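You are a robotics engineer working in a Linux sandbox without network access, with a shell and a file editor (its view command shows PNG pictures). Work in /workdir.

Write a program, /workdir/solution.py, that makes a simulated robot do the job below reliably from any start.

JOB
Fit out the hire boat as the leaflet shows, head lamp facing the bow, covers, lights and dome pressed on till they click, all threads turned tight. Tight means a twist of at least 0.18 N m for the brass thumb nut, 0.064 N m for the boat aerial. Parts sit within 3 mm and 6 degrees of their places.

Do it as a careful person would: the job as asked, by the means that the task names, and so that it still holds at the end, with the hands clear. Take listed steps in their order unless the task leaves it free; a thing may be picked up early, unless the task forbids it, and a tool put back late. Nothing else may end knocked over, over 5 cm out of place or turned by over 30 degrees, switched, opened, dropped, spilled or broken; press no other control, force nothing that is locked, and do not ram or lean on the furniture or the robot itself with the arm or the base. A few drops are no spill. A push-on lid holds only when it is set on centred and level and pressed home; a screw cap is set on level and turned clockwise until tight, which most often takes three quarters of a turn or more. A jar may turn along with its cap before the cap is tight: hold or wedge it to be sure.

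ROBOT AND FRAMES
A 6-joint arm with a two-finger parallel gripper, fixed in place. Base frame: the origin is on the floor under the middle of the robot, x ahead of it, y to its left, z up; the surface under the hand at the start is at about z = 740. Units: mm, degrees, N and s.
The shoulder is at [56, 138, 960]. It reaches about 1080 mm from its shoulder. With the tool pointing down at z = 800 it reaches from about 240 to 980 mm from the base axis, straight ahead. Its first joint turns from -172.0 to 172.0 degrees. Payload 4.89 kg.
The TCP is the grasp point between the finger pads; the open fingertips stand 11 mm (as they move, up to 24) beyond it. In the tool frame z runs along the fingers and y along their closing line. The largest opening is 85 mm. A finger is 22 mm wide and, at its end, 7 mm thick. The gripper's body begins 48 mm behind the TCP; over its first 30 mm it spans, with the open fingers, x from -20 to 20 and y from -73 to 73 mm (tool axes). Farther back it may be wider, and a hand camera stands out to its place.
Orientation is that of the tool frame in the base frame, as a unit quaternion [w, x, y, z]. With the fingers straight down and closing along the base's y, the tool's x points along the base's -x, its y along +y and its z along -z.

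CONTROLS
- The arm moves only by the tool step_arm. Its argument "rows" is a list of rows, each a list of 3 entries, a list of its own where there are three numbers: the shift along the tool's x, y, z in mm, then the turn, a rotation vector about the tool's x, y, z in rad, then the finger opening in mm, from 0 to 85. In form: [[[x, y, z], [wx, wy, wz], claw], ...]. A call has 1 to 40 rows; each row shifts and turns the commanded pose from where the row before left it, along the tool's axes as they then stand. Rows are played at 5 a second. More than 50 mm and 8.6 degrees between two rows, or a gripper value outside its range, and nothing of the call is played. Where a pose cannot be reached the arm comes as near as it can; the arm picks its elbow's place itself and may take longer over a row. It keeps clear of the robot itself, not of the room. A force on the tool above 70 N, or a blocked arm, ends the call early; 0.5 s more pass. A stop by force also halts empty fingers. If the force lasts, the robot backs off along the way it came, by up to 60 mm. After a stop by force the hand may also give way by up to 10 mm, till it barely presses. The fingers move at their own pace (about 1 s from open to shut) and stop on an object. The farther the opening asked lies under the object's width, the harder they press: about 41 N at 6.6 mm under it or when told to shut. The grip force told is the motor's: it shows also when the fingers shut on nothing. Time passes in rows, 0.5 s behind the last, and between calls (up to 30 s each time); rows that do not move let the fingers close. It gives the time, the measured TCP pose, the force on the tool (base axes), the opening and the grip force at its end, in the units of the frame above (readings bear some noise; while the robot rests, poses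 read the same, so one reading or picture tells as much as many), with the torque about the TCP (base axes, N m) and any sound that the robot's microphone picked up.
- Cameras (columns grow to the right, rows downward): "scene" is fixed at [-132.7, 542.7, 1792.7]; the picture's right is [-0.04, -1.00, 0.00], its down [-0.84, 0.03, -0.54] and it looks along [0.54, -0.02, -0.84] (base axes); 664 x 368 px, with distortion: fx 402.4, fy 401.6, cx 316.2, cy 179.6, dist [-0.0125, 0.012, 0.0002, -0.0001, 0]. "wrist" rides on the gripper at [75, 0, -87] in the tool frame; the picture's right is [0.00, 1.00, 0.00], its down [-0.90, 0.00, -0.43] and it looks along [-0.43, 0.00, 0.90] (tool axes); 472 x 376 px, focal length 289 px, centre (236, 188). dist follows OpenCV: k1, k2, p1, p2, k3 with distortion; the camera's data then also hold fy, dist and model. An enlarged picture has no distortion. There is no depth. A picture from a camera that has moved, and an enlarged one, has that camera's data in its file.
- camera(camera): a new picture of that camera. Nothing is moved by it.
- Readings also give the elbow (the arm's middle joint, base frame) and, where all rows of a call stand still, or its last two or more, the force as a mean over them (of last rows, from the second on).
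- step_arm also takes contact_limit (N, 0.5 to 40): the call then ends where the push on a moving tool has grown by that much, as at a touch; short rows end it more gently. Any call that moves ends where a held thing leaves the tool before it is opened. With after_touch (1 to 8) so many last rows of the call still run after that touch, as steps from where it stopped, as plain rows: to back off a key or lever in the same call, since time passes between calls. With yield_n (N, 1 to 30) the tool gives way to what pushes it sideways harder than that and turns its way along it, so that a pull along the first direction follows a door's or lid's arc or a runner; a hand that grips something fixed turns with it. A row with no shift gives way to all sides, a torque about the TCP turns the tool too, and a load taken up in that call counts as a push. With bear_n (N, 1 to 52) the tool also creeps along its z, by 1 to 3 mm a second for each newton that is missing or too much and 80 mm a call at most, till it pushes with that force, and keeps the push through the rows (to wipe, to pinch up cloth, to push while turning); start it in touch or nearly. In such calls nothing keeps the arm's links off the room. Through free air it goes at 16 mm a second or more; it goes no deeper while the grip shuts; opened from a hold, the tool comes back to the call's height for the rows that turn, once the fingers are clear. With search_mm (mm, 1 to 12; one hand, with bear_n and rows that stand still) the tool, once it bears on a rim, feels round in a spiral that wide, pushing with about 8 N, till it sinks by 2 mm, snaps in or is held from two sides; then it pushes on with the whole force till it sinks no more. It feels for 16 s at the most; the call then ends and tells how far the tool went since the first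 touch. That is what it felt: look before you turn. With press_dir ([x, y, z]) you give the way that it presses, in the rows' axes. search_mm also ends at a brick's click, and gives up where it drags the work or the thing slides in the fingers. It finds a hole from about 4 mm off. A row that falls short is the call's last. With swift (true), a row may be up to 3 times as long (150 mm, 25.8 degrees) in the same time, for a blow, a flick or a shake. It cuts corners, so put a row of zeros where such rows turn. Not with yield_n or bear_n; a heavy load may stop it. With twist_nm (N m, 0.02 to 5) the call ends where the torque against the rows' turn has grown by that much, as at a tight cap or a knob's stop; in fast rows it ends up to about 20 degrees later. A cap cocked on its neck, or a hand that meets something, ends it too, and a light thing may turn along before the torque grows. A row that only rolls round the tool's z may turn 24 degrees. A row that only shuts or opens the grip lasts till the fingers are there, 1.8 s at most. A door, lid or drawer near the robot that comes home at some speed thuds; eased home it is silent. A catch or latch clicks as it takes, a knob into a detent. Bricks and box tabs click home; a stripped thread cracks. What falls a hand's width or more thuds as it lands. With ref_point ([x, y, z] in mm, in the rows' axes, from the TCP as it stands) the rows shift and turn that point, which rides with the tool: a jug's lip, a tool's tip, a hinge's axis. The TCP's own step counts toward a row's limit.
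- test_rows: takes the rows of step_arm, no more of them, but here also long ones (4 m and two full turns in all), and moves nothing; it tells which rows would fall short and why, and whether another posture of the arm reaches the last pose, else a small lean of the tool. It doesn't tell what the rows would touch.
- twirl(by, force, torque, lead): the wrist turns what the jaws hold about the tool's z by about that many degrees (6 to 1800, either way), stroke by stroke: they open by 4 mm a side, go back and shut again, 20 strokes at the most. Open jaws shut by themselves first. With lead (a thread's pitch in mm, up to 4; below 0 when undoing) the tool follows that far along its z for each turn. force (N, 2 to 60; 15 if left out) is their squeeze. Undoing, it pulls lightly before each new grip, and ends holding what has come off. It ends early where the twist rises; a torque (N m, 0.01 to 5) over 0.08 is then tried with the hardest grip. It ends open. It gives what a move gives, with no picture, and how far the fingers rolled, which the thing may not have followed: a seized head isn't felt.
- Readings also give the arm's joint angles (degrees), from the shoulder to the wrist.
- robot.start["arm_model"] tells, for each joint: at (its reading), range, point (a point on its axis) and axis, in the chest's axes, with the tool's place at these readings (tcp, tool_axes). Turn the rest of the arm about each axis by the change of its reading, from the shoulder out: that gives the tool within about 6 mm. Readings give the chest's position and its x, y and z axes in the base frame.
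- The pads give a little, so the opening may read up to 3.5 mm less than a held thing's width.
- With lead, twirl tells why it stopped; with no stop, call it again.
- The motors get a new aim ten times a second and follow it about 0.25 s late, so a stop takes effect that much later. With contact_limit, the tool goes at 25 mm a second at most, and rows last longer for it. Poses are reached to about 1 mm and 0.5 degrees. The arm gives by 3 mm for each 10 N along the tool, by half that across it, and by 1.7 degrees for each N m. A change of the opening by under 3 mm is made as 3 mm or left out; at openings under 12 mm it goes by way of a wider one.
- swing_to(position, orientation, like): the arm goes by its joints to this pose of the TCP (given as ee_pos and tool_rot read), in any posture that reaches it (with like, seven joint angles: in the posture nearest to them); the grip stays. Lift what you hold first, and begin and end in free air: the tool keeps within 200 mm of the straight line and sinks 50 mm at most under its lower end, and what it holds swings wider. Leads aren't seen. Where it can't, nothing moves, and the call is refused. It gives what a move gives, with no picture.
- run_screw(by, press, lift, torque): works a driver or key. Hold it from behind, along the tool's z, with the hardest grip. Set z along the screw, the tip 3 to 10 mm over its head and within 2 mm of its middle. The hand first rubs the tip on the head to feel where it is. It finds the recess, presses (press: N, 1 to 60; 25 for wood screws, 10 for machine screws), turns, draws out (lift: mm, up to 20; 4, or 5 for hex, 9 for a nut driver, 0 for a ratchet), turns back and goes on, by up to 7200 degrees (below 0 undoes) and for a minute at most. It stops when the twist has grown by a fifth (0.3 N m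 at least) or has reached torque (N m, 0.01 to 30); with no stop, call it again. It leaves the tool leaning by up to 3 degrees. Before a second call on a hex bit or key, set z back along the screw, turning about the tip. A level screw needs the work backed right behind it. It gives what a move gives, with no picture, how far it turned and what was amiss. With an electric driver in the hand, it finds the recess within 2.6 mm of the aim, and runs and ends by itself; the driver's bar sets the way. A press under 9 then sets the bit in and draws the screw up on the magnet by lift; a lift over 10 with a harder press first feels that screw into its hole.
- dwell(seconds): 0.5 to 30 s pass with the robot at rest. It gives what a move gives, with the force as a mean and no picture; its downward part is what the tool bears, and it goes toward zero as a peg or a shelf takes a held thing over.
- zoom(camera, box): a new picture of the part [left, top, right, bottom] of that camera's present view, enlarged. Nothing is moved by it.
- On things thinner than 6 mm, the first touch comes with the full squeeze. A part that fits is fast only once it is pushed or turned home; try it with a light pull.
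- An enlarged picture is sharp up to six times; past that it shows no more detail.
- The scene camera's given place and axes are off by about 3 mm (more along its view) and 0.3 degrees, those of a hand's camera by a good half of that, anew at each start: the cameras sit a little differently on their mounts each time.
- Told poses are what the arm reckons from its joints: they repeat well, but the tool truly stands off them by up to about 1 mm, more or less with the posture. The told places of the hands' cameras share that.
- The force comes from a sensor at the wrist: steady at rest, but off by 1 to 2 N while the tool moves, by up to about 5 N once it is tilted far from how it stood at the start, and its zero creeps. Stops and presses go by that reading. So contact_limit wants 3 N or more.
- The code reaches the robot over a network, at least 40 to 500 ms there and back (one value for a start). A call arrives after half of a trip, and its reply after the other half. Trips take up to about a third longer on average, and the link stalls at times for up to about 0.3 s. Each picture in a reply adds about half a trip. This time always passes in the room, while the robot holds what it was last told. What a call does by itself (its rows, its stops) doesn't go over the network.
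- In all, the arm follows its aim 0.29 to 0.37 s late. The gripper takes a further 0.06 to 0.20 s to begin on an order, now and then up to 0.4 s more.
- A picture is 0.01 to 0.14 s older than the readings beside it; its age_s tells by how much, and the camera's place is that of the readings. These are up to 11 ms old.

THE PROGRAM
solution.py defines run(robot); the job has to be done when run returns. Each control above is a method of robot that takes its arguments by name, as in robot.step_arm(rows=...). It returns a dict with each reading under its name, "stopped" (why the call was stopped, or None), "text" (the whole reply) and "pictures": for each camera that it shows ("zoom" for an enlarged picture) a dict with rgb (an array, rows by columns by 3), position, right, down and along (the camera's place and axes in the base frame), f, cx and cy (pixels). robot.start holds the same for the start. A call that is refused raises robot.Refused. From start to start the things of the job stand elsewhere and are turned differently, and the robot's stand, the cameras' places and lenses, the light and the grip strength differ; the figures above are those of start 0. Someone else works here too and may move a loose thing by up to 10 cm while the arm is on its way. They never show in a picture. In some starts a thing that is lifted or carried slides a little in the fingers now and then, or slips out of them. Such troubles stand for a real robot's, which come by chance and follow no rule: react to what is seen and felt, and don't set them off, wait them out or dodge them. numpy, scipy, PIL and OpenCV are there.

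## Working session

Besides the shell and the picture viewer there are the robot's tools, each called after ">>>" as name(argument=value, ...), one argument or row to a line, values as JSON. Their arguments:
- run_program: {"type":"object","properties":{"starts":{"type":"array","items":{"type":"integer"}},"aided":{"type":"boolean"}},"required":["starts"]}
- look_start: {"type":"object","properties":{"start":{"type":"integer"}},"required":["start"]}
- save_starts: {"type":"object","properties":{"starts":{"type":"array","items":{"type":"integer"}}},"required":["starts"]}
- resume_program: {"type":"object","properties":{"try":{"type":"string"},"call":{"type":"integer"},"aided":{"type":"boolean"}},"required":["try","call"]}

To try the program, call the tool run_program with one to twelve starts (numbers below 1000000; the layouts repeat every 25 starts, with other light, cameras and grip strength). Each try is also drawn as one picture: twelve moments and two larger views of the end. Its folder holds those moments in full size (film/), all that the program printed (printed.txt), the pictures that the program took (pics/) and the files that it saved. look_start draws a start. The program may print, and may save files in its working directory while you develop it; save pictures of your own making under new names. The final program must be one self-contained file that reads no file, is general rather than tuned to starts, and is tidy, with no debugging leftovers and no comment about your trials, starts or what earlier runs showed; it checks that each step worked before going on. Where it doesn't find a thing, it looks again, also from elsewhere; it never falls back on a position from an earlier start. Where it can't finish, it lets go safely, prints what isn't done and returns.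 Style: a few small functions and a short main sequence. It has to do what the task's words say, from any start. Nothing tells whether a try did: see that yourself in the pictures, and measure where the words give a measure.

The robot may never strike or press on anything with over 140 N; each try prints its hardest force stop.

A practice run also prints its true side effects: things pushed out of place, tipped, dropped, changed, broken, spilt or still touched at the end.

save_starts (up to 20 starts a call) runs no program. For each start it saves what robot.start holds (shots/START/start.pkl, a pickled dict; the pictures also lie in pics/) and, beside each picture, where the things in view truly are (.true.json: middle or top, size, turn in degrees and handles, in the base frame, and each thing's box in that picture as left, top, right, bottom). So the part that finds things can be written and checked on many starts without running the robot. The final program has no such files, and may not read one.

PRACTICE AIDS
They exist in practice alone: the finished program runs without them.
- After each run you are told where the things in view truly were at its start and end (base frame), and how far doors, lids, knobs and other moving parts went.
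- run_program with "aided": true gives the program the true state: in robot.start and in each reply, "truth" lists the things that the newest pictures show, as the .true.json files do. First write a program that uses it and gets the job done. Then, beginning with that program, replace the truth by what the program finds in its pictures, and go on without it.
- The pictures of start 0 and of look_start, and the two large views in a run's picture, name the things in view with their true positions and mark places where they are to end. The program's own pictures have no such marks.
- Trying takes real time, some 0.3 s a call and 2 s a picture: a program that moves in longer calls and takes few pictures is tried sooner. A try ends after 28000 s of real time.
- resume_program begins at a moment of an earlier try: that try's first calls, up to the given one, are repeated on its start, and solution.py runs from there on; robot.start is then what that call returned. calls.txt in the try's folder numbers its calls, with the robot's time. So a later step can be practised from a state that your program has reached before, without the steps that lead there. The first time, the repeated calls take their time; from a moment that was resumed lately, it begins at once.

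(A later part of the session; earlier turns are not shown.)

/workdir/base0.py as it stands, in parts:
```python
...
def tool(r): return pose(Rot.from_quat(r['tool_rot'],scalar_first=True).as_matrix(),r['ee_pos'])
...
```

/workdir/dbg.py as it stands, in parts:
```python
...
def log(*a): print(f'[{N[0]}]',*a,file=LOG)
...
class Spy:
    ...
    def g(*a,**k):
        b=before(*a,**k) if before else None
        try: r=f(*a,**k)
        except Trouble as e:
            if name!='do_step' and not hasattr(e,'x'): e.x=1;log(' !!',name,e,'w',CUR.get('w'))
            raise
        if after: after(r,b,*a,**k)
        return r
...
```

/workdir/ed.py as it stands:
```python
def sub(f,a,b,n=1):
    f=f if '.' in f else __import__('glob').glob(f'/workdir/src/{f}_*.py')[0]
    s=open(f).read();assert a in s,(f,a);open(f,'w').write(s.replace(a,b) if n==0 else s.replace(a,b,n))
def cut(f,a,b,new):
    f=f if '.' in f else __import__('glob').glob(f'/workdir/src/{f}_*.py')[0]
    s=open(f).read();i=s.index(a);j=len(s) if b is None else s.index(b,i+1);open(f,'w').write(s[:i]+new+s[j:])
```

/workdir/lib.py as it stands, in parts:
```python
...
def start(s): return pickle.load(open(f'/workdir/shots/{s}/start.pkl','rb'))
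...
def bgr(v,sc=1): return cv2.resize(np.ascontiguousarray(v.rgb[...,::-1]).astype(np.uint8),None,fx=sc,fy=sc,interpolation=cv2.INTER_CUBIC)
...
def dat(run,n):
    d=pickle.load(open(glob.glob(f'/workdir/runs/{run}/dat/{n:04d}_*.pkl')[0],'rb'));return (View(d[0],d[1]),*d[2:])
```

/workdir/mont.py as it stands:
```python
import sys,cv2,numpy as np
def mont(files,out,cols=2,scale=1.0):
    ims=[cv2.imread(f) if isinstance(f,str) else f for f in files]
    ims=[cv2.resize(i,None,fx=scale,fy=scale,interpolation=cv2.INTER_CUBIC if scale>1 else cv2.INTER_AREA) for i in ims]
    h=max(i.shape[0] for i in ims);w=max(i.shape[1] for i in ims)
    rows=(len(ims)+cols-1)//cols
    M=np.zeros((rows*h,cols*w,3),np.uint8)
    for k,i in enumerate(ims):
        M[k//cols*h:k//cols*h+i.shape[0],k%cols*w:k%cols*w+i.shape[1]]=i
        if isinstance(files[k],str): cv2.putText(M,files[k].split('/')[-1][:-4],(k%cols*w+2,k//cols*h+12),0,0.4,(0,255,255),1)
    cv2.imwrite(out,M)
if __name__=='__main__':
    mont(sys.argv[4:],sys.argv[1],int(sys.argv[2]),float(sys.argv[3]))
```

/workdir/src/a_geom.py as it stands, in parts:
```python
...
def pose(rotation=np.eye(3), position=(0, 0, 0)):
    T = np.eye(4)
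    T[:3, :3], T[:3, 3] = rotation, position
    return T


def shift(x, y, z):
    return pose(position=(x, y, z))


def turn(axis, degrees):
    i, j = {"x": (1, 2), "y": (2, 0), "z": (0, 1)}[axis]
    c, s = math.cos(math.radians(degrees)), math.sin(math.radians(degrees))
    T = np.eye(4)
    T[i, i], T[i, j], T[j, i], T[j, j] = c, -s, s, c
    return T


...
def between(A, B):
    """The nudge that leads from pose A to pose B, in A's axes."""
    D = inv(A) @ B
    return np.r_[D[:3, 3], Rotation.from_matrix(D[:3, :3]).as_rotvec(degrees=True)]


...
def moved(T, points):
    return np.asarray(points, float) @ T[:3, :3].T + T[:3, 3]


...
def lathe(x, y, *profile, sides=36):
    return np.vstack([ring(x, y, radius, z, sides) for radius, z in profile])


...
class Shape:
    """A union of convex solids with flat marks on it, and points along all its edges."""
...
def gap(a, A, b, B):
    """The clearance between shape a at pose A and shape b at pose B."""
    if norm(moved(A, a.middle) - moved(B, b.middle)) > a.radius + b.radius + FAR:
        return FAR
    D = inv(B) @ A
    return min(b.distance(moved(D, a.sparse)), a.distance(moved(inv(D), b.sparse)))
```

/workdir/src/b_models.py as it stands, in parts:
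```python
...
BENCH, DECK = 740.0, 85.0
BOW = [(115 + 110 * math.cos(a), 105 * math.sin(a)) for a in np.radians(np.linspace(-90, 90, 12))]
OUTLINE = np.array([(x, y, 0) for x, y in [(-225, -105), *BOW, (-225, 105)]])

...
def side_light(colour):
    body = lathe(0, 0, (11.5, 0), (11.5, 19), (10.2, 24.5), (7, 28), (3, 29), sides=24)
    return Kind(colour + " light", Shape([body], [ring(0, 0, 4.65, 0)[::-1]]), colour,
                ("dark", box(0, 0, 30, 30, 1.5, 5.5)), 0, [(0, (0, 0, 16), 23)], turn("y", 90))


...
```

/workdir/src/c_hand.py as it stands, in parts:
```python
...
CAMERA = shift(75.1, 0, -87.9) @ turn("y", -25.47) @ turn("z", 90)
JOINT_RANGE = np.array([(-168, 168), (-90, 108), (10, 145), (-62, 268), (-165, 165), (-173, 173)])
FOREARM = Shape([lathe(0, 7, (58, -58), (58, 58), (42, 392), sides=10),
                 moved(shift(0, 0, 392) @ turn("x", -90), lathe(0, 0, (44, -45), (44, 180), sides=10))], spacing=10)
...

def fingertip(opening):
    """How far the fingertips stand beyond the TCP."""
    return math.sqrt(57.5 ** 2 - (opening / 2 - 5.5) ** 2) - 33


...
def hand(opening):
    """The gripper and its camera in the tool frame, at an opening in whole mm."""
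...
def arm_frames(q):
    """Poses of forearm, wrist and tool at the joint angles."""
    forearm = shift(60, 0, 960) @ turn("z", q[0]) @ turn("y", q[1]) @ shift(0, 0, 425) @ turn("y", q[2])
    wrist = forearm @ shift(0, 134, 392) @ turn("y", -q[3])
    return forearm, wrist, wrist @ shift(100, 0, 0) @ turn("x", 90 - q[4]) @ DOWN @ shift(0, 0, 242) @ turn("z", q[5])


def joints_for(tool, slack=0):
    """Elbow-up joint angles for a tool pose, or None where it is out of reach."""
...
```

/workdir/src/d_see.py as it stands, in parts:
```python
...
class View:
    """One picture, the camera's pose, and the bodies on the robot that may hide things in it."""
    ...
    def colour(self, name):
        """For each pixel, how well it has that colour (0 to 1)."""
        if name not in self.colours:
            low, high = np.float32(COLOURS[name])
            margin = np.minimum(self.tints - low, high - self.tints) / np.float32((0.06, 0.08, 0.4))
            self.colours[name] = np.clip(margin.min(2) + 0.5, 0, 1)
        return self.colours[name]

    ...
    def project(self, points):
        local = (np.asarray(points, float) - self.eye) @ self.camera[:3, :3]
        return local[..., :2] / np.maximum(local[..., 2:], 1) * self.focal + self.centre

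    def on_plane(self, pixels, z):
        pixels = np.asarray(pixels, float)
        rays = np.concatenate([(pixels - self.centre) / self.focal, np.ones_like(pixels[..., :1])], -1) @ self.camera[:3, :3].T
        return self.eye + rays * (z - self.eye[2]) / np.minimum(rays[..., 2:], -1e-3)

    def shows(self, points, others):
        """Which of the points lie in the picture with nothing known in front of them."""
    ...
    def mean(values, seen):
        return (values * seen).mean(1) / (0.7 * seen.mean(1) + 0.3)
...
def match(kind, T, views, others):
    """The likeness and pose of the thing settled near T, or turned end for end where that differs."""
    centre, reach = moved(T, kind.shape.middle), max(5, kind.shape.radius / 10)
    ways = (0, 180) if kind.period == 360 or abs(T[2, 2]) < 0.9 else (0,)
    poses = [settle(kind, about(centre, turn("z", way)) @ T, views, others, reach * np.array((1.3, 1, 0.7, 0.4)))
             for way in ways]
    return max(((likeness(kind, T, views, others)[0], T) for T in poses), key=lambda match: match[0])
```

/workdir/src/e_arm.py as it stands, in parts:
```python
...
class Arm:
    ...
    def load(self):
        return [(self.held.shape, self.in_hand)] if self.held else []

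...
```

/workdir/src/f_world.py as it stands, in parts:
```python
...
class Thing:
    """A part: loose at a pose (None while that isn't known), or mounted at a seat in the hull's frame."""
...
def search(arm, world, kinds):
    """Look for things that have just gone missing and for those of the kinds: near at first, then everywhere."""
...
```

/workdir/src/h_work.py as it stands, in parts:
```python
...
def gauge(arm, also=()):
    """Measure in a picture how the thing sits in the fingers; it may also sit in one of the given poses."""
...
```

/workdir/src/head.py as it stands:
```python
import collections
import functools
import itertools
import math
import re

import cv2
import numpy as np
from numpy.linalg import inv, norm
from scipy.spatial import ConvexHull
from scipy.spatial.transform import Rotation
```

View /workdir/tmp/m.png

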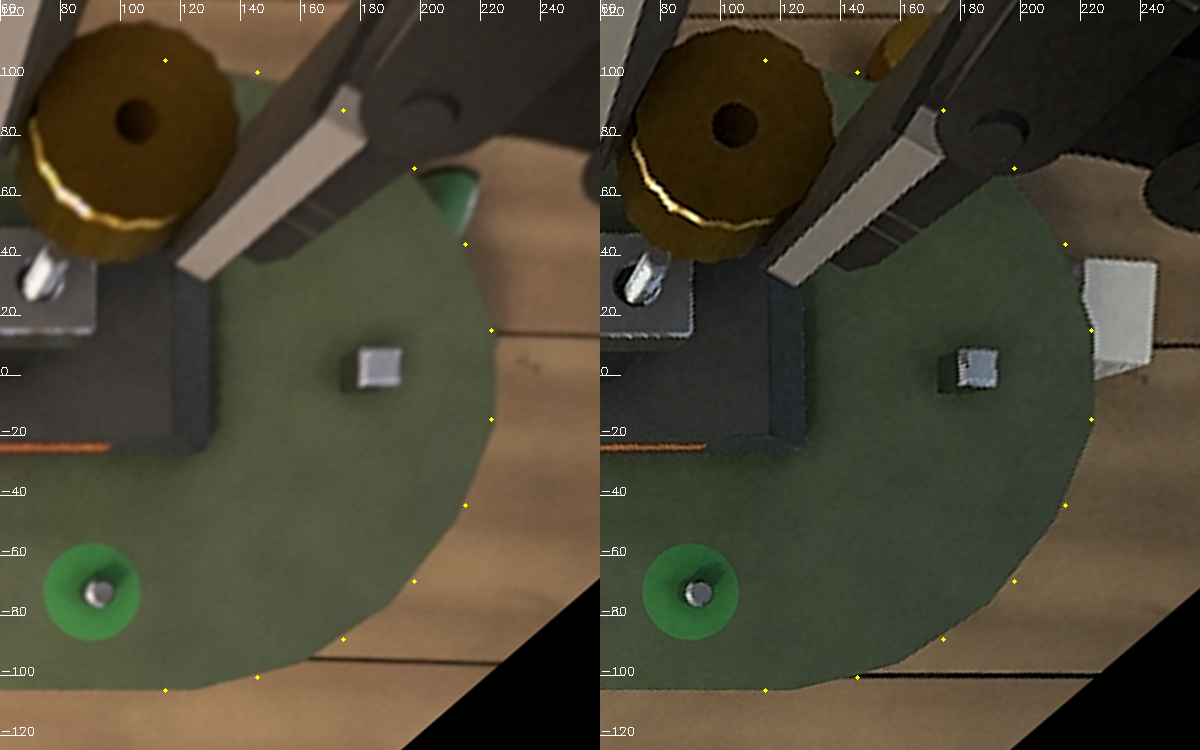

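```bash
cd /workdir && cat > t3.py <<'E'
from lib import *
from scipy.optimize import least_squares
pts=[]
for f in sorted(glob.glob('runs/013_start[1245]/dat/*_hull.pkl'))[::2]:
    d=pickle.load(open(f,'rb'));v=View(d[0],d[1],[(hand(30),np.eye(4)),(hand(50),np.eye(4))]);H=d[2];v.margin=4
    if int(f[-13:-9])>480: continue
    a=np.radians(np.arange(-110,110.1,1.5));dirs=np.c_[np.cos(a),np.sin(a),0*a];r=np.arange(95,125,.2)
    P=np.array([115,0,0])+dirs[:,None]*r[:,None];W=moved(H,P.reshape(-1,3))
    ok=v.shows(W,()).reshape(len(a),-1).all(1)&((moved(inv(H),v.eye)-P[:,60])[:,:2]*dirs[:,:2]).sum(1).__lt__(-30)
    u=v.project(W).reshape(len(a),-1,2).astype(np.float32)
    pr=cv2.remap(v.smooth,u[...,0],u[...,1],cv2.INTER_CUBIC);g=norm(pr[:,6:]-pr[:,:-6],axis=2);k=g.argmax(1)+3
    ol=cv2.remap(v.colour('olive'),u[...,0],u[...,1],cv2.INTER_LINEAR);wo=cv2.remap(v.colour('wood'),u[...,0],u[...,1],cv2.INTER_LINEAR)
    ok&=(ol[:,:15].mean(1)>.6)&(wo[:,-20:].mean(1)>.6)
    pts+=list(P[np.arange(len(a)),k][ok][:,:2])
pts=np.array(pts);pts[:,1]=abs(pts[:,1]);print(len(pts))
def res(x):
    V=np.array([(0,x[9]),(x[0],x[9]),x[1:3],x[3:5],x[5:7],x[7:9],(x[7],-x[8])])
    n=np.diff(V,axis=0);n=np.c_[-n[:,1],n[:,0]]/norm(n,axis=1)[:,None]
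    return ((pts[:,None]-V[:-1])*n).sum(2).max(1)
r=least_squares(res,[126,160,96,189,77,213,47,225,13,105],loss='cauchy',f_scale=.3);print(r.x,np.percentile(abs(r.fun),[50,80,90]))
ang=np.degrees(np.arctan2(pts[:,1],pts[:,0]-115))
print([round(float(np.median(r.fun[(ang>a)&(ang<a+4)])),2) for a in range(0,108,4)])
E
python3 t3.py; python3 mfit.py light '013_start*' +r0,r1,r2,r3,z1,r4; python3 mfit.py aerial '013_start*'; python3 mfit.py hopper '013_start*' l=129.4 w=49.4 l0=120.5 h=55 t=2.5 +l,w,h,t,w0,l0
```

```text
425
[124.53 159.46  96.14 190.22  75.78 212.28  47.23 224.86  15.78 104.87] [ 0.21  1.85 10.84]
[0.32, 0.03, -0.1, 0.0, 0.16, -0.07, -0.1, 0.01, 0.02, 0.03, -0.03, 0.1, 0.18, 11.05, 5.27, 2.21, 0.02, 0.12, 0.14, 0.04, 0.06, 0.03, 0.11, 0.13, 0.08, 0.07, 0.13]
light 114 r0=11.66 r1=11.42 r2=10.42 r3=7.34 z1=19.38 r4=4.05? res [0.07 0.08 0.14 0.1  0.12 0.09 0.08 0.09 0.06 0.09 0.07 0.06 0.06 0.06 0.06 0.07 0.06 0.07 0.05 0.04 0.06 0.04 0.05 0.09 0.06 0.08 0.08 0.1  0.07 0.08 0.07 0.05 0.07
 0.09 0.06 0.06 0.06 0.07 0.07 0.06 0.07 0.09 0.07 0.06 0.1  0.08 0.08 0.09 0.07 0.07 0.08 0.07 0.07 0.1  0.08 0.08 0.07 0.05 0.07 0.06 0.07 0.04 0.08 0.08 0.05 0.07
 0.07 0.05 0.09 0.1  0.07 0.06 0.06 0.06 0.07 0.04 0.07 0.04 0.07 0.05 0.06 0.07 0.1  0.1  0.09 0.1  0.08 0.07 0.07 0.07 0.07 0.06 0.07 0.07 0.1  0.07 0.13 0.1  0.05
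 0.06 0.11 0.08 0.06 0.06 0.06 0.06 0.05 0.06 0.05 0.12 0.06 0.09 0.06 0.11]
aerial 12 r0=12.02 r1=11.92 z1=15.40? r2=8.89 z2=19.73? r3=8.78 z3=69.57? z4=84.44? z5=145.05? r6=4.30 res [0.15 0.1  0.14 0.08 0.15 0.05 0.15 0.19 0.18 0.07 0.13 0.12]
hopper 26 l=132.36 w=50.88 h=50.75 t=2.69 w0=47.84? l0=123.82 res [0.15 0.16 0.18 0.15 0.17 0.22 0.15 0.19 0.14 0.1  0.13 0.13 0.18 0.14 0.14 0.14 0.15 0.24 0.11 0.21 0.14 0.24 0.18 0.19 0.13 0.18]
```

```bash
cd /workdir && grep -h "out of reach\|blocked\|leant\|touch.*arm" runs/01[0-3]_start*/log.txt | sed -e 's/.*| out of reach/OOR/; s/[0-9.]\+/N/g' | cut -c1-140 | sort | uniq -c | sort -rn | head; grep -n "out of reach" runs/013_start*/log.txt | sed -e 's/ *step_arm.*row [0-9]*://' | head -20; cat > t3.py <<'E'
from lib import *
for run,n in (('013_start6',744),('013_start6',748)):
    v=dat(run,n)[0];q=joints_for(v.tool,20);f,w,t=arm_frames(q);print(q)
    for i,so in enumerate(hand(43).solids): print(i,[round(gap(Shape([so.corners],spacing=4),t,Shape([s.corners],spacing=4),f),1) for s in FOREARM.solids],end=' ')
    print()
E
python3 t3.py; python3 -c "
import pickle;d=pickle.load(open('/workdir/shots/0/start.pkl','rb'));print(d['arm_model'])" | cut -c1-1500
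```

```text
     13 [N]     step_arm {'bear_n': N, 'search_mm': N} dz=N F [N, -N, N] M [-N, N, N] w N | stopped in row N: it sank and bears again, or is held fr
     12 OOR, approached as far as the arm can: row N (row N: the arm would meet the robot's body; short by N mm and N degrees)
      4 [N]     step_arm {'bear_n': N, 'search_mm': N} dz=N F [N, N, N] M [-N, N, N] w N | stopped in row N: it sank and bears again, or is held fro
      4 [N]     step_arm {'bear_n': N, 'search_mm': N} dz=N F [N, -N, N] M [-N, N, -N] w N | None | the tool went since the first touch: [-N, -N, -N
      3 [N]     step_arm {'bear_n': N, 'search_mm': N} dz=N F [N, -N, N] M [N, N, N] w N | stopped in row N: it sank and bears again, or is held fro
      3 [N]     step_arm {'bear_n': N, 'search_mm': N} dz=N F [N, -N, N] M [-N, N, -N] w N | stopped in row N: it sank and bears again, or is held f
      3 [N]     step_arm {'bear_n': N, 'search_mm': N} dz=N F [-N, N, N] M [N, N, -N] w N | None | the tool went since the first touch: [-N, -N, -N]
      3 [N]     step_arm {'bear_n': N, 'search_mm': N} dz=N F [-N, -N, N] M [-N, N, -N] w N | None | the tool went since the first touch: [-N, -N, -
      2 [N]     step_arm {'bear_n': N, 'search_mm': N} dz=N F [N, -N, N] M [-N, N, N] w N | None | the tool went since the first touch: [N, -N, -N] 
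      2 [N]     step_arm {'bear_n': N, 'search_mm': N} dz=N F [N, -N, N] M [-N, N, N] w N | None | the tool went since the first touch: [-N, -N, -N]
runs/013_start6/log.txt:1:[20] the arm would meet the robot's body; short by 27.0 mm and 0.0 degrees)
runs/013_start6/log.txt:2:[23] the arm would meet the robot's body; short by 40.0 mm and 4.0 degrees)
runs/013_start6/log.txt:65:[289] the arm would meet the robot's body; short by 7.0 mm and 1.0 degrees)
runs/013_start6/log.txt:66:[292] the arm would meet the robot's body; short by 28.0 mm and 8.0 degrees)
runs/013_start6/log.txt:182:[741] the arm would meet the robot's body; short by 3.0 mm and 1.0 degrees)
runs/013_start6/log.txt:186:[745] the arm would meet the robot's body; short by 10.0 mm and 5.0 degrees)
runs/013_start6/log.txt:190:[749] the arm would meet the robot's body; short by 10.0 mm and 5.0 degrees)
runs/013_start6/log.txt:194:[753] the arm would meet the robot's body; short by 10.0 mm and 5.0 degrees)
runs/013_start6/log.txt:198:[757] the arm would meet the robot's body; short by 10.0 mm and 5.0 degrees)
runs/013_start6/log.txt:202:[761] the arm would meet the robot's body; short by 10.0 mm and 5.0 degrees)
runs/013_start6/log.txt:206:[765] the arm would meet the robot's body; short by 10.0 mm and 5.0 degrees)
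runs/013_start6/log.txt:210:[769] the arm would meet the robot's body; short by 10.0 mm and 5.0 degrees)
[-111.99   31.38   84.16  126.2    66.55  -73.6 ]
0 [25.0, 25.0] 1 [25.0, 25.0] 2 [25.0, 25.0] 3 [25.0, 25.0] 4 [25.0, 25.0] 5 [25.0, np.float64(17.1)] 6 [25.0, 25.0] 7 [25.0, 25.0] 
[-111.99   31.38   84.17  126.21   66.55  -73.59]
0 [25.0, 25.0] 1 [25.0, 25.0] 2 [25.0, 25.0] 3 [25.0, 25.0] 4 [25.0, 25.0] 5 [25.0, np.float64(17.1)] 6 [25.0, 25.0] 7 [25.0, 25.0] 
{'at': [1.73, 0.66, 0.0, 93.03, 93.65, 90.0, 1.7], 'range': [[-170.0, 170.0], [-95.0, 112.0], [0.0, 0.0], [2.0, 164.0], [-66.0, 273.0], [-170.0, 170.0], [-175.0, 175.0]], 'point': [[60.0, 0.0, 0.0], [55.8, 137.9, 0.0], [55.8, 137.9, 0.0], [64.7, 7.1, 425.0], [455.7, 19.0, 399.7], [451.9, 145.9, 399.7], [551.7, 148.9, 299.7]], 'axis': [[0.0, 0.0, 1.0], [-0.0302, 0.9995, 0.0], [0.0, 0.0, 0.0], [-0.0302, 0.9995, 0.0], [0.0302, -0.9995, 0.0], [-0.9995, -0.0302, 0.0008], [-0.0008, 0.0, -1.0]], 'slides': [False, False, False, False, False, False, False], 'tcp': [551.6, 148.9, 157.6], 'tool_axes': [[-1.0, -0.0005, 0.0008], [-0.0005, 1.0, 0.0], [-0.0008, 0.0, -1.0]]}
```

```bash
cd /workdir && cat > t3.py <<'E'
from lib import *
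calls=[l.split() for l in open('runs/013_start6/calls.txt')]
pics=sorted(glob.glob('runs/013_start6/pics/*.json'),key=lambda f:int(f.split('/')[-1].split('_')[0]))
print(len(pics),[p.split('/')[-1] for p in pics[:16]])
for p in pics:
    n=int(p.split('/')[-1].split('_')[0])
    if 'true' in p or not(14<n<32 or 280<n<300): continue
    d=json.load(open(p))
    if 'right' not in d or 'scene' in p: continue
    T=pose(Rotation.from_matrix(np.array([d['right'],d['down'],d['along']]).T).as_matrix(),d['position'])@inv(CAMERA);q=joints_for(T,30)
    print(n,T[:3,3].round(),q.round(),arm_frames(q)[0][:3,3].round())
E
python3 t3.py
```

```text
338 ['000_wrist.json', '000_scene.json', '001_wrist.json', '003_wrist.json', '004_scene.json', '008_wrist.json', '012_wrist.json', '016_wrist.json', '020_wrist.json', '023_wrist.json', '027_wrist.json', '031_wrist.json', '035_wrist.json', '039_wrist.json', '043_wrist.json', '044_zoom.json']
16 [ 372. -438. 1010.] [-69.   7. 102. 109.  90. 120.] [  78.  -48. 1382.]
20 [ 463. -554. 1124.] [-69.  16.  80. 110.  79. 142.] [ 101. -109. 1369.]
23 [ 153. -764. 1123.] [-96.  28.  64. 107.  82. 156.] [  41. -197. 1336.]
27 [ -11. -599. 1129.] [-115.    5.   92.  109.   78.  137.] [  45.  -33. 1383.]
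31 [  66. -508. 1151.] [-111.   -8.  100.  103.   77.  128.] [  82.   57. 1381.]
281 [ 651. -498. 1034.] [-53.  50.  32.  68.  80.  36.] [ 254. -260. 1235.]
284 [ 621. -536.  939.] [-60.  52.  43.  75.  68.  45.] [ 226. -293. 1219.]
288 [ 635.   14. 1042.] [-18.  14.  87.  91.  77.  51.] [ 161.  -33. 1372.]
292 [  68. -522. 1040.] [-100.   13.   88.   86.   98.  -29.] [  43.  -94. 1374.]
295 [-108. -692. 1044.] [-109.   37.   55.   83.  105.  -58.] [ -24. -239. 1301.]
299 [ 152. -900. 1043.] [ -90.   59.   21.   93.  101. -141.] [  62. -364. 1180.]
```

View /workdir/runs/013_start6/film.png

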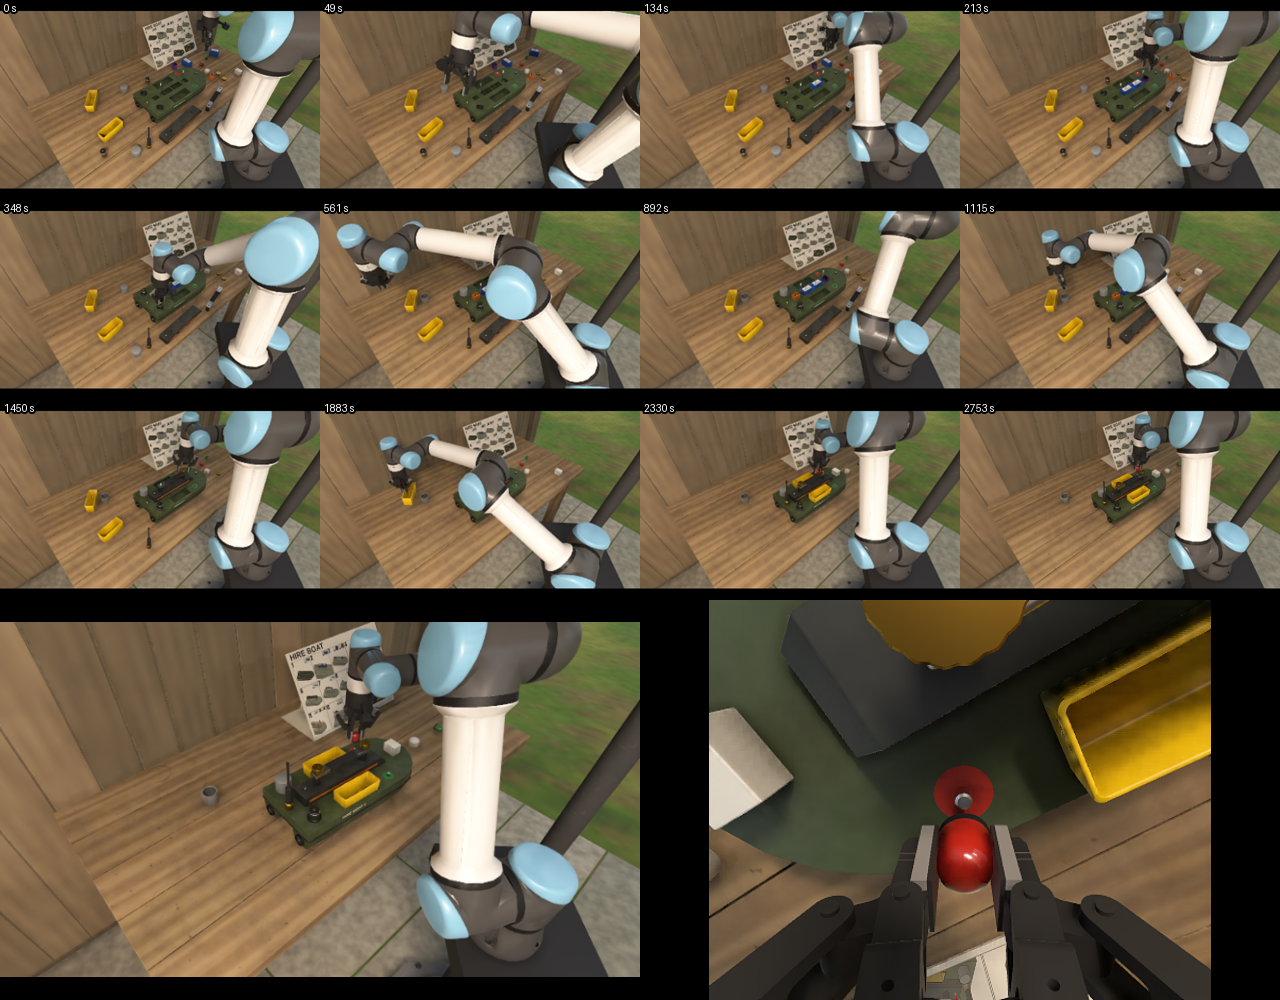

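```bash
cd /workdir && python3 - <<'E'
from lib import *
ims=[]
for s in (0,1,3,6,7,9):
    p=start(s)['pictures']['scene'];print(s,np.array(p['position']).round(),np.array(p['along']).round(2))
    v=View(p);im=bgr(v)
    for (x,y),c in (((-130,-280),(0,255,255)),((-250,0),(255,0,255)),((-130,280),(255,255,0))):
        u=v.project([(x,y,z) for z in range(0,1500,50)])
        for a in u: cv2.circle(im,tuple(int(k) for k in np.clip(a,-5000,5000)),2,c,-1)
    ims.append(im)
mont(ims,'tmp/m.png',2,.9)
E
```

```text
0 [-133.  543. 1793.] [ 0.54 -0.02 -0.84]
1 [ 876. -298. 1704.] [-0.23  0.54 -0.81]
3 [ 877. -244. 1789.] [-0.16  0.5  -0.85]
6 [ 455.  411. 1592.] [ 0.04 -0.7  -0.71]
7 [ 942. -345. 1487.] [-0.35  0.65 -0.67]
9 [ 450. -397. 1599.] [ 0.08  0.73 -0.68]
```

View /workdir/tmp/m.png

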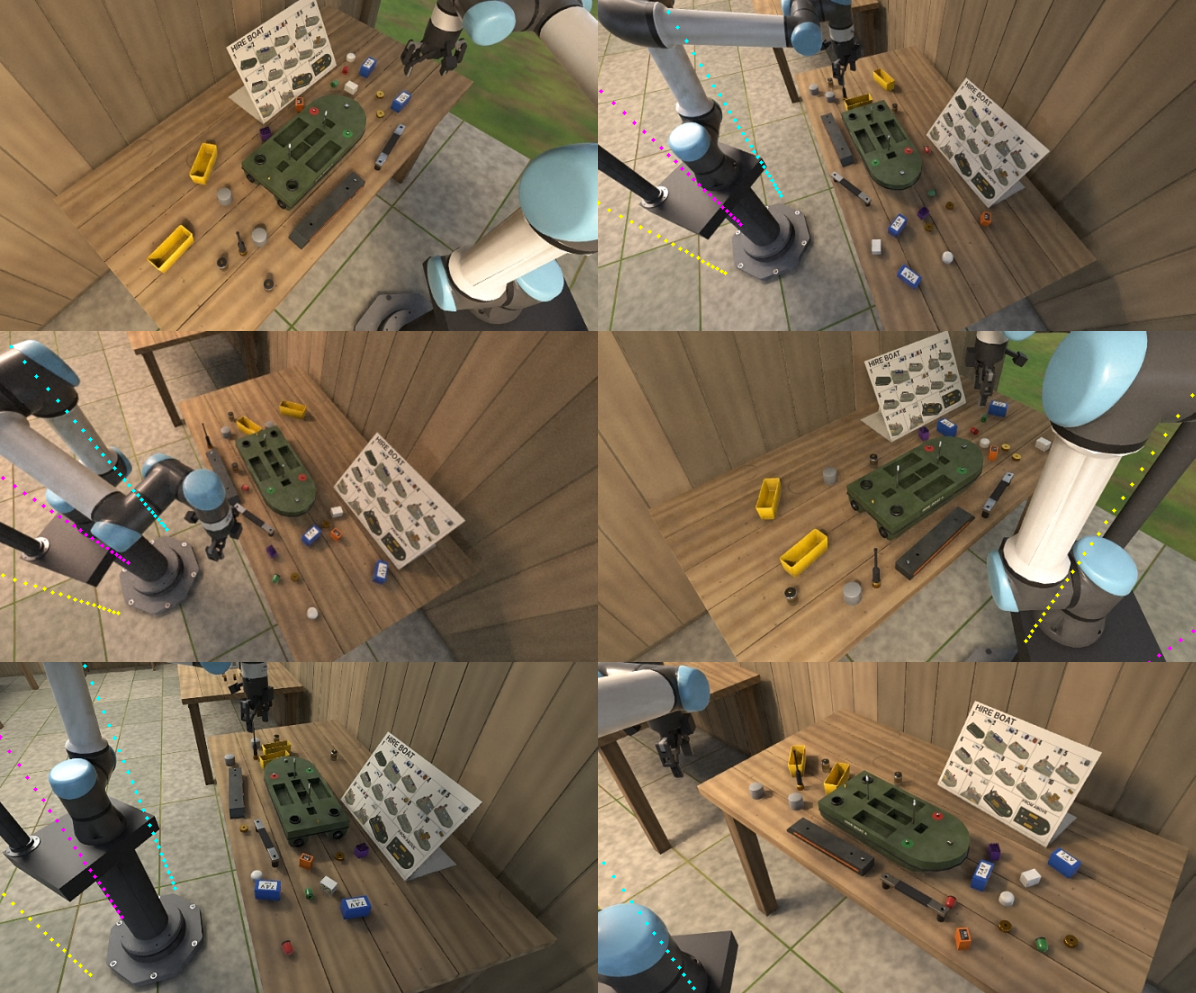

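```bash
cd /workdir && python3 - <<'E'
from lib import *
A=[];b=[]
for s,u in ((1,(69,217)),(3,(47,240)),(7,(31,207))):
    v=View(start(s)['pictures']['scene']);d=v.on_plane(u,0)-v.eye;d/=norm(d);M=np.eye(3)-np.outer(d,d);A.append(M);b.append(M@v.eye)
    print([v.on_plane(u,z).round() for z in (780,800,850)])
print(np.linalg.lstsq(np.vstack(A),np.concatenate(b),rcond=None)[:2])
v=View(start(6)['pictures']['scene']);print([v.on_plane(u,z).round() for u in ((600,185),(655,130)) for z in (800,1000,1100,1200)])
v=View(start(7)['pictures']['scene']);print([v.on_plane(u,800).round() for u in ((174,180),(80,262),(112,140),(8,213))])
E
```

```text
[array([ -92., -162.,  780.]), array([ -71., -165.,  800.]), array([ -19., -173.,  850.])]
[array([ -96., -152.,  780.]), array([ -77., -154.,  800.]), array([ -28., -158.,  850.])]
[array([ -85., -159.,  780.]), array([ -56., -164.,  800.]), array([  17., -177.,  850.])]
(array([-118.59, -153.68,  755.95]), array([42.04]))
[array([-260., -384.,  800.]), array([ -80., -183., 1000.]), array([  11.,  -83., 1100.]), array([ 101.,   18., 1200.]), array([-529., -633.,  800.]), array([-280., -369., 1000.]), array([-156., -237., 1100.]), array([ -32., -105., 1200.])]
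[array([208., 107., 800.]), array([ 229., -211.,  800.]), array([-133.,  153.,  800.]), array([ -88., -207.,  800.])]
```

```bash
cd /workdir && python3 - <<'E'
from ed import *
sub('b','BOW = [(115 + 110 * math.cos(a), 105 * math.sin(a)) for a in np.radians(np.linspace(-90, 90, 12))]\nOUTLINE = np.array([(x, y, 0) for x, y in [(-225, -105), *BOW, (-225, 105)]])',
'PORT = [(-225, 105), (125, 105), (159.5, 96.1), (190.2, 75.8), (212.3, 47.2), (225, 15.8)]\nOUTLINE = np.array([(x, side * y, 0) for x, y in PORT for side in (1, -1)])')
sub('b','(11.5, 0), (11.5, 19), (10.2, 24.5), (7, 28), (3, 29)','(11.65, 0), (11.45, 19.4), (10.4, 24.5), (7.35, 28), (4, 29)')
sub('c','[(-168, 168), (-90','[(-107, 150), (-90')
cut('c','FOREARM =','\n\ndef fingertip','''FOREARM = Shape([lathe(0, 7, (76, -76), (76, 76), (60, 392), sides=10),
                 moved(shift(0, 0, 392) @ turn("x", -90), lathe(0, 0, (58, -75), (58, 190), sides=10))], spacing=10)
WRIST = Shape([moved(turn("y", 90), lathe(0, 0, (54, -68), (54, 150), sides=10))], spacing=10)
''')
E
cat > t4.py <<'E'
from lib import *
K={k.name:k for k in globals().values() if isinstance(k,Kind)}
R=collections.defaultdict(list)
class A: pass
for f in sorted(glob.glob('runs/013_start*/dat/*_hand.pkl')):
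    d=pickle.load(open(f,'rb'))
    if not d[6] or (len(sys.argv)>1 and not any(a in d[2] for a in sys.argv[1:])): continue
    v=View(d[0],d[1],[(hand(round(d[5])),np.eye(4))]);a=A();a.held=Thing(K[d[2]]);a.in_hand=d[3];a.width=d[5];a.tool=v.tool;a.hold=A();a.hold.width=d[5];a.look=lambda *k:v
    gauge(a);P=shift(0,0,fingertip(a.width)-8);e=between(P,a.in_hand@inv(d[3])@P)
    R[d[2]+(' lying' if abs((v.tool@d[3])[2,2])<.5 else '')].append(e[:5])
for k,e in R.items(): e=np.array(e);print(f'{k:22s}',len(e),'med',np.median(e,0).round(1),'mad',(1.5*np.median(abs(e-np.median(e,0)),0)).round(1),'out',[x.round(1).tolist() for x in e if abs(x-np.median(e,0)).max()>3][:3])
E
python3 t4.py
```

```text
power pack             13 med [-0.6 -0.1  0.6 -0.  -0. ] mad [0.5 0.2 0.5 0.  0. ] out []
speed controller       6 med [-0.1 -0.1  0.3  0.  -0. ] mad [0.4 0.2 0.4 0.  0. ] out []
radio receiver         7 med [-0.9 -0.2  1.   0.  -1.5] mad [0.4 0.1 0.8 0.  0.7] out []
drive motor            12 med [-0.6 -0.2  1.2  0.  -0. ] mad [0.4 0.2 0.8 0.  0. ] out []
motor cover            12 med [-0.8 -0.1  0.4 -0.   2.2] mad [0.2 0.2 0.6 0.  0.2] out []
cowl                   8 med [ 0.7 -0.   0.5 -0.   0. ] mad [0.6 0.5 1.3 0.  0. ] out []
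handle                 6 med [-0.9 -0.1  0.1 -0.  -0. ] mad [0.3 0.3 0.6 0.  0. ] out []
thumb nut              13 med [-0.8 -0.1  1.   0.  -0. ] mad [0.3 0.2 0.3 0.  0. ] out []
aerial                 6 med [-0.1 -0.1  0.6  0.   0. ] mad [0.7 0.2 1.4 0.  0. ] out []
hopper                 13 med [ 0.3  0.2  1.1  0.7 -0. ] mad [0.5 0.2 2.  1.1 1.7] out [[2.4, 1.2, 4.3, -4.8, -0.9]]
head lamp              7 med [-1.1 -0.2  1.9  0.   0. ] mad [0.5 0.1 1.9 0.  0. ] out []
green light lying      11 med [-0.4 -0.1 -0.   0.   0. ] mad [1.3 0.2 0.7 0.  0. ] out [[-2.1, 0.3, 3.9, 0.0, 0.0], [-4.7, -1.0, 8.4, 0.0, -0.0], [-0.3, -0.3, -0.4, 0.0, 5.5]]
green light            32 med [ 0.4 -0.1 -0.  -0.  -0. ] mad [0.4 0.1 0.5 0.  0. ] out []
drive motor lying      2 med [-1.2  0.   2.3  0.   1. ] mad [0.9 0.6 1.4 0.  1.5] out []
red light lying        2 med [ 0.   0.3 -0.1 -0.   0. ] mad [0.2 0.  0.1 0.  0. ] out []
red light              8 med [0.7 0.2 0.  0.  0. ] mad [0.4 0.  0.5 0.  0. ] out []
```

```bash
cd /workdir && cat > st.py <<'E'
import sys,glob,re,collections
R=collections.defaultdict(list)
for f in sorted(glob.glob(f'runs/{sys.argv[1]}/log.txt')):
    cur=None;first=True
    for l in open(f):
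        m=re.match(r'\[\d+\] ([a-z ]+) at \[.*\] mount',l)
        if m: cur=m[1];R[cur].append([])
        m=re.search(r"step_arm \{'(contact_limit|bear_n)': (\d+)(, 'search)?.*dz=(\S+)",l)
        if m and cur and (m[1]=='contact_limit' and not R[cur][-1] or m[3] or 'heard' in l): R[cur][-1].append(('s' if m[3] else '')+m[4]+('!'+m[2] if 'heard' in l else ''))
for k,v in R.items(): print(f'{k:17s}',' | '.join(' '.join(x[:5]) for x in v if x))
E
python3 st.py '013_start*' | cut -c1-330; python3 mfit.py "motor cover" '013_start*' r0=23.05 r1=23.05 z1=37.1 r2=20.5 +r0,r1,z1,r2,z2 | cut -c1-200|head -1;  python3 mfit.py "head lamp" '013_start*' | cut -c1-200|head -1; python3 mfit.py "thumb nut" '013_start*' | cut -c1-200|head -1
```

```text
power pack        0.4 | 1.1 | 20.3 s-0.7 | -0.0 | 0.5 | 0.3 | 0.8 | 20.6 s-0.9 | 20.2 s-0.7 | 0.3 | 0.2
speed controller  0.9 | 0.0 | 0.4 | 0.5 | 0.1 | 0.6
radio receiver    0.5 | -0.4 | 13.0 s-0.4 | -0.4 | 12.8 s-1.1 | 13.2 s-0.1
drive motor       -0.0 | 0.4 | -0.5 | -0.4 | -1.1 | 0.2 | 0.4 | 0.3 | -0.6 | -1.1 | -0.5 | 0.4
motor cover       2.1 0.2!16 | 2.9 0.8!24 | 1.5 -0.2!16 | 5.5 s1.5 -0.2!32 | 1.7 -0.2!16 | 1.9 0.1!24 | 1.4 0.1!16 | 2.5 0.4!24 | 1.8 -1.8!32 | 1.5 -0.1!16 | 6.0 s1.5 -0.2!32
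cowl              0.9 | 0.3 | 0.3 | 0.3 | -0.0 | 1.5
handle            2.4 | 1.3 | 46.7 s0.8 | 0.8 | 2.6 | 0.5
thumb nut         6.1 | 6.5 | 5.5 | 5.9 | 5.6 | 6.2 | 5.1 | 5.7 | 5.5 | 6.2 | 5.9 | 6.1
aerial            0.9 | 4.2 | 1.8 | 2.6 | 1.5
hopper            24.9 s-2.0 | 24.9 s-2.5 | 0.7 | 22.6 s-3.6 | 1.7 | 23.2 s-3.5 | 27.0 s1.6 | 24.3 s-1.5 | 3.2 s0.5 | 22.6 s10.8 s7.8 s1.4 | 1.3 | 23.6 s-2.8
head lamp         1.6 0.2!32 | 0.2 -1.1!24 | 9.2 s0.6 -0.8!16 | -0.0 -1.1!16 | 0.4 -0.8!16
green light       12.6 s7.5 s7.5 s8.9 s8.9 | 10.3 s6.3 s5.9 s6.7 s6.6 | 11.0 s5.9 s6.1 s7.1 s7.1 | 11.6 s6.3 s6.1 s7.5 s7.0 | 13.0 s7.7 s7.3 s6.9 s6.7 | 12.0 s6.9 s6.5 s7.4 s7.0 | 11.8 s6.7 s6.6 s7.0 s7.1 | 12.2 s6.6 s6.7 s7.9 s7.7 | 12.2 s7.3 s7.2 s6.8 s6.7 | 12.4 s7.5 s4.9 s8.2 s7.6 | 10.5 s6.0 s5.9 s7.3 s7.0 | 10.5 s6.1 s6.1 
red light         11.1 s5.9 s6.0 s5.7 s5.8 | 10.9 s5.9 s6.3 s6.3 s6.5 | 11.0 s5.9 s6.2 s6.3 s6.6
motor cover 26 r0=23.10 r1=23.04 z1=35.89 r2=22.27 z2=38.08 res [0.08 0.17 0.08 0.12 0.06 0.14 0.07 0.09 0.05 0.03 0.04 0.1  0.04 0.07 0.06 0.08 0.07 0.1  0.05 0.06 0.09 0.07 0.06 0.05 0.05 0.08]
head lamp 17 l=29.58 w=41.84 h=29.62 res [0.09 0.1  0.09 0.09 0.18 0.09 0.09 0.15 0.1  0.07 0.14 0.13 0.18 0.08 0.1  0.1  0.07]
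thumb nut 25 r=14.51 h0=4.62 ri=3.29 res [0.1  0.09 0.1  0.1  0.09 0.11 0.1  0.09 0.09 0.08 0.11 0.08 0.1  0.11 0.11 0.11 0.09 0.09 0.09 0.11 0.1  0.1  0.09 0.11 0.08]
```

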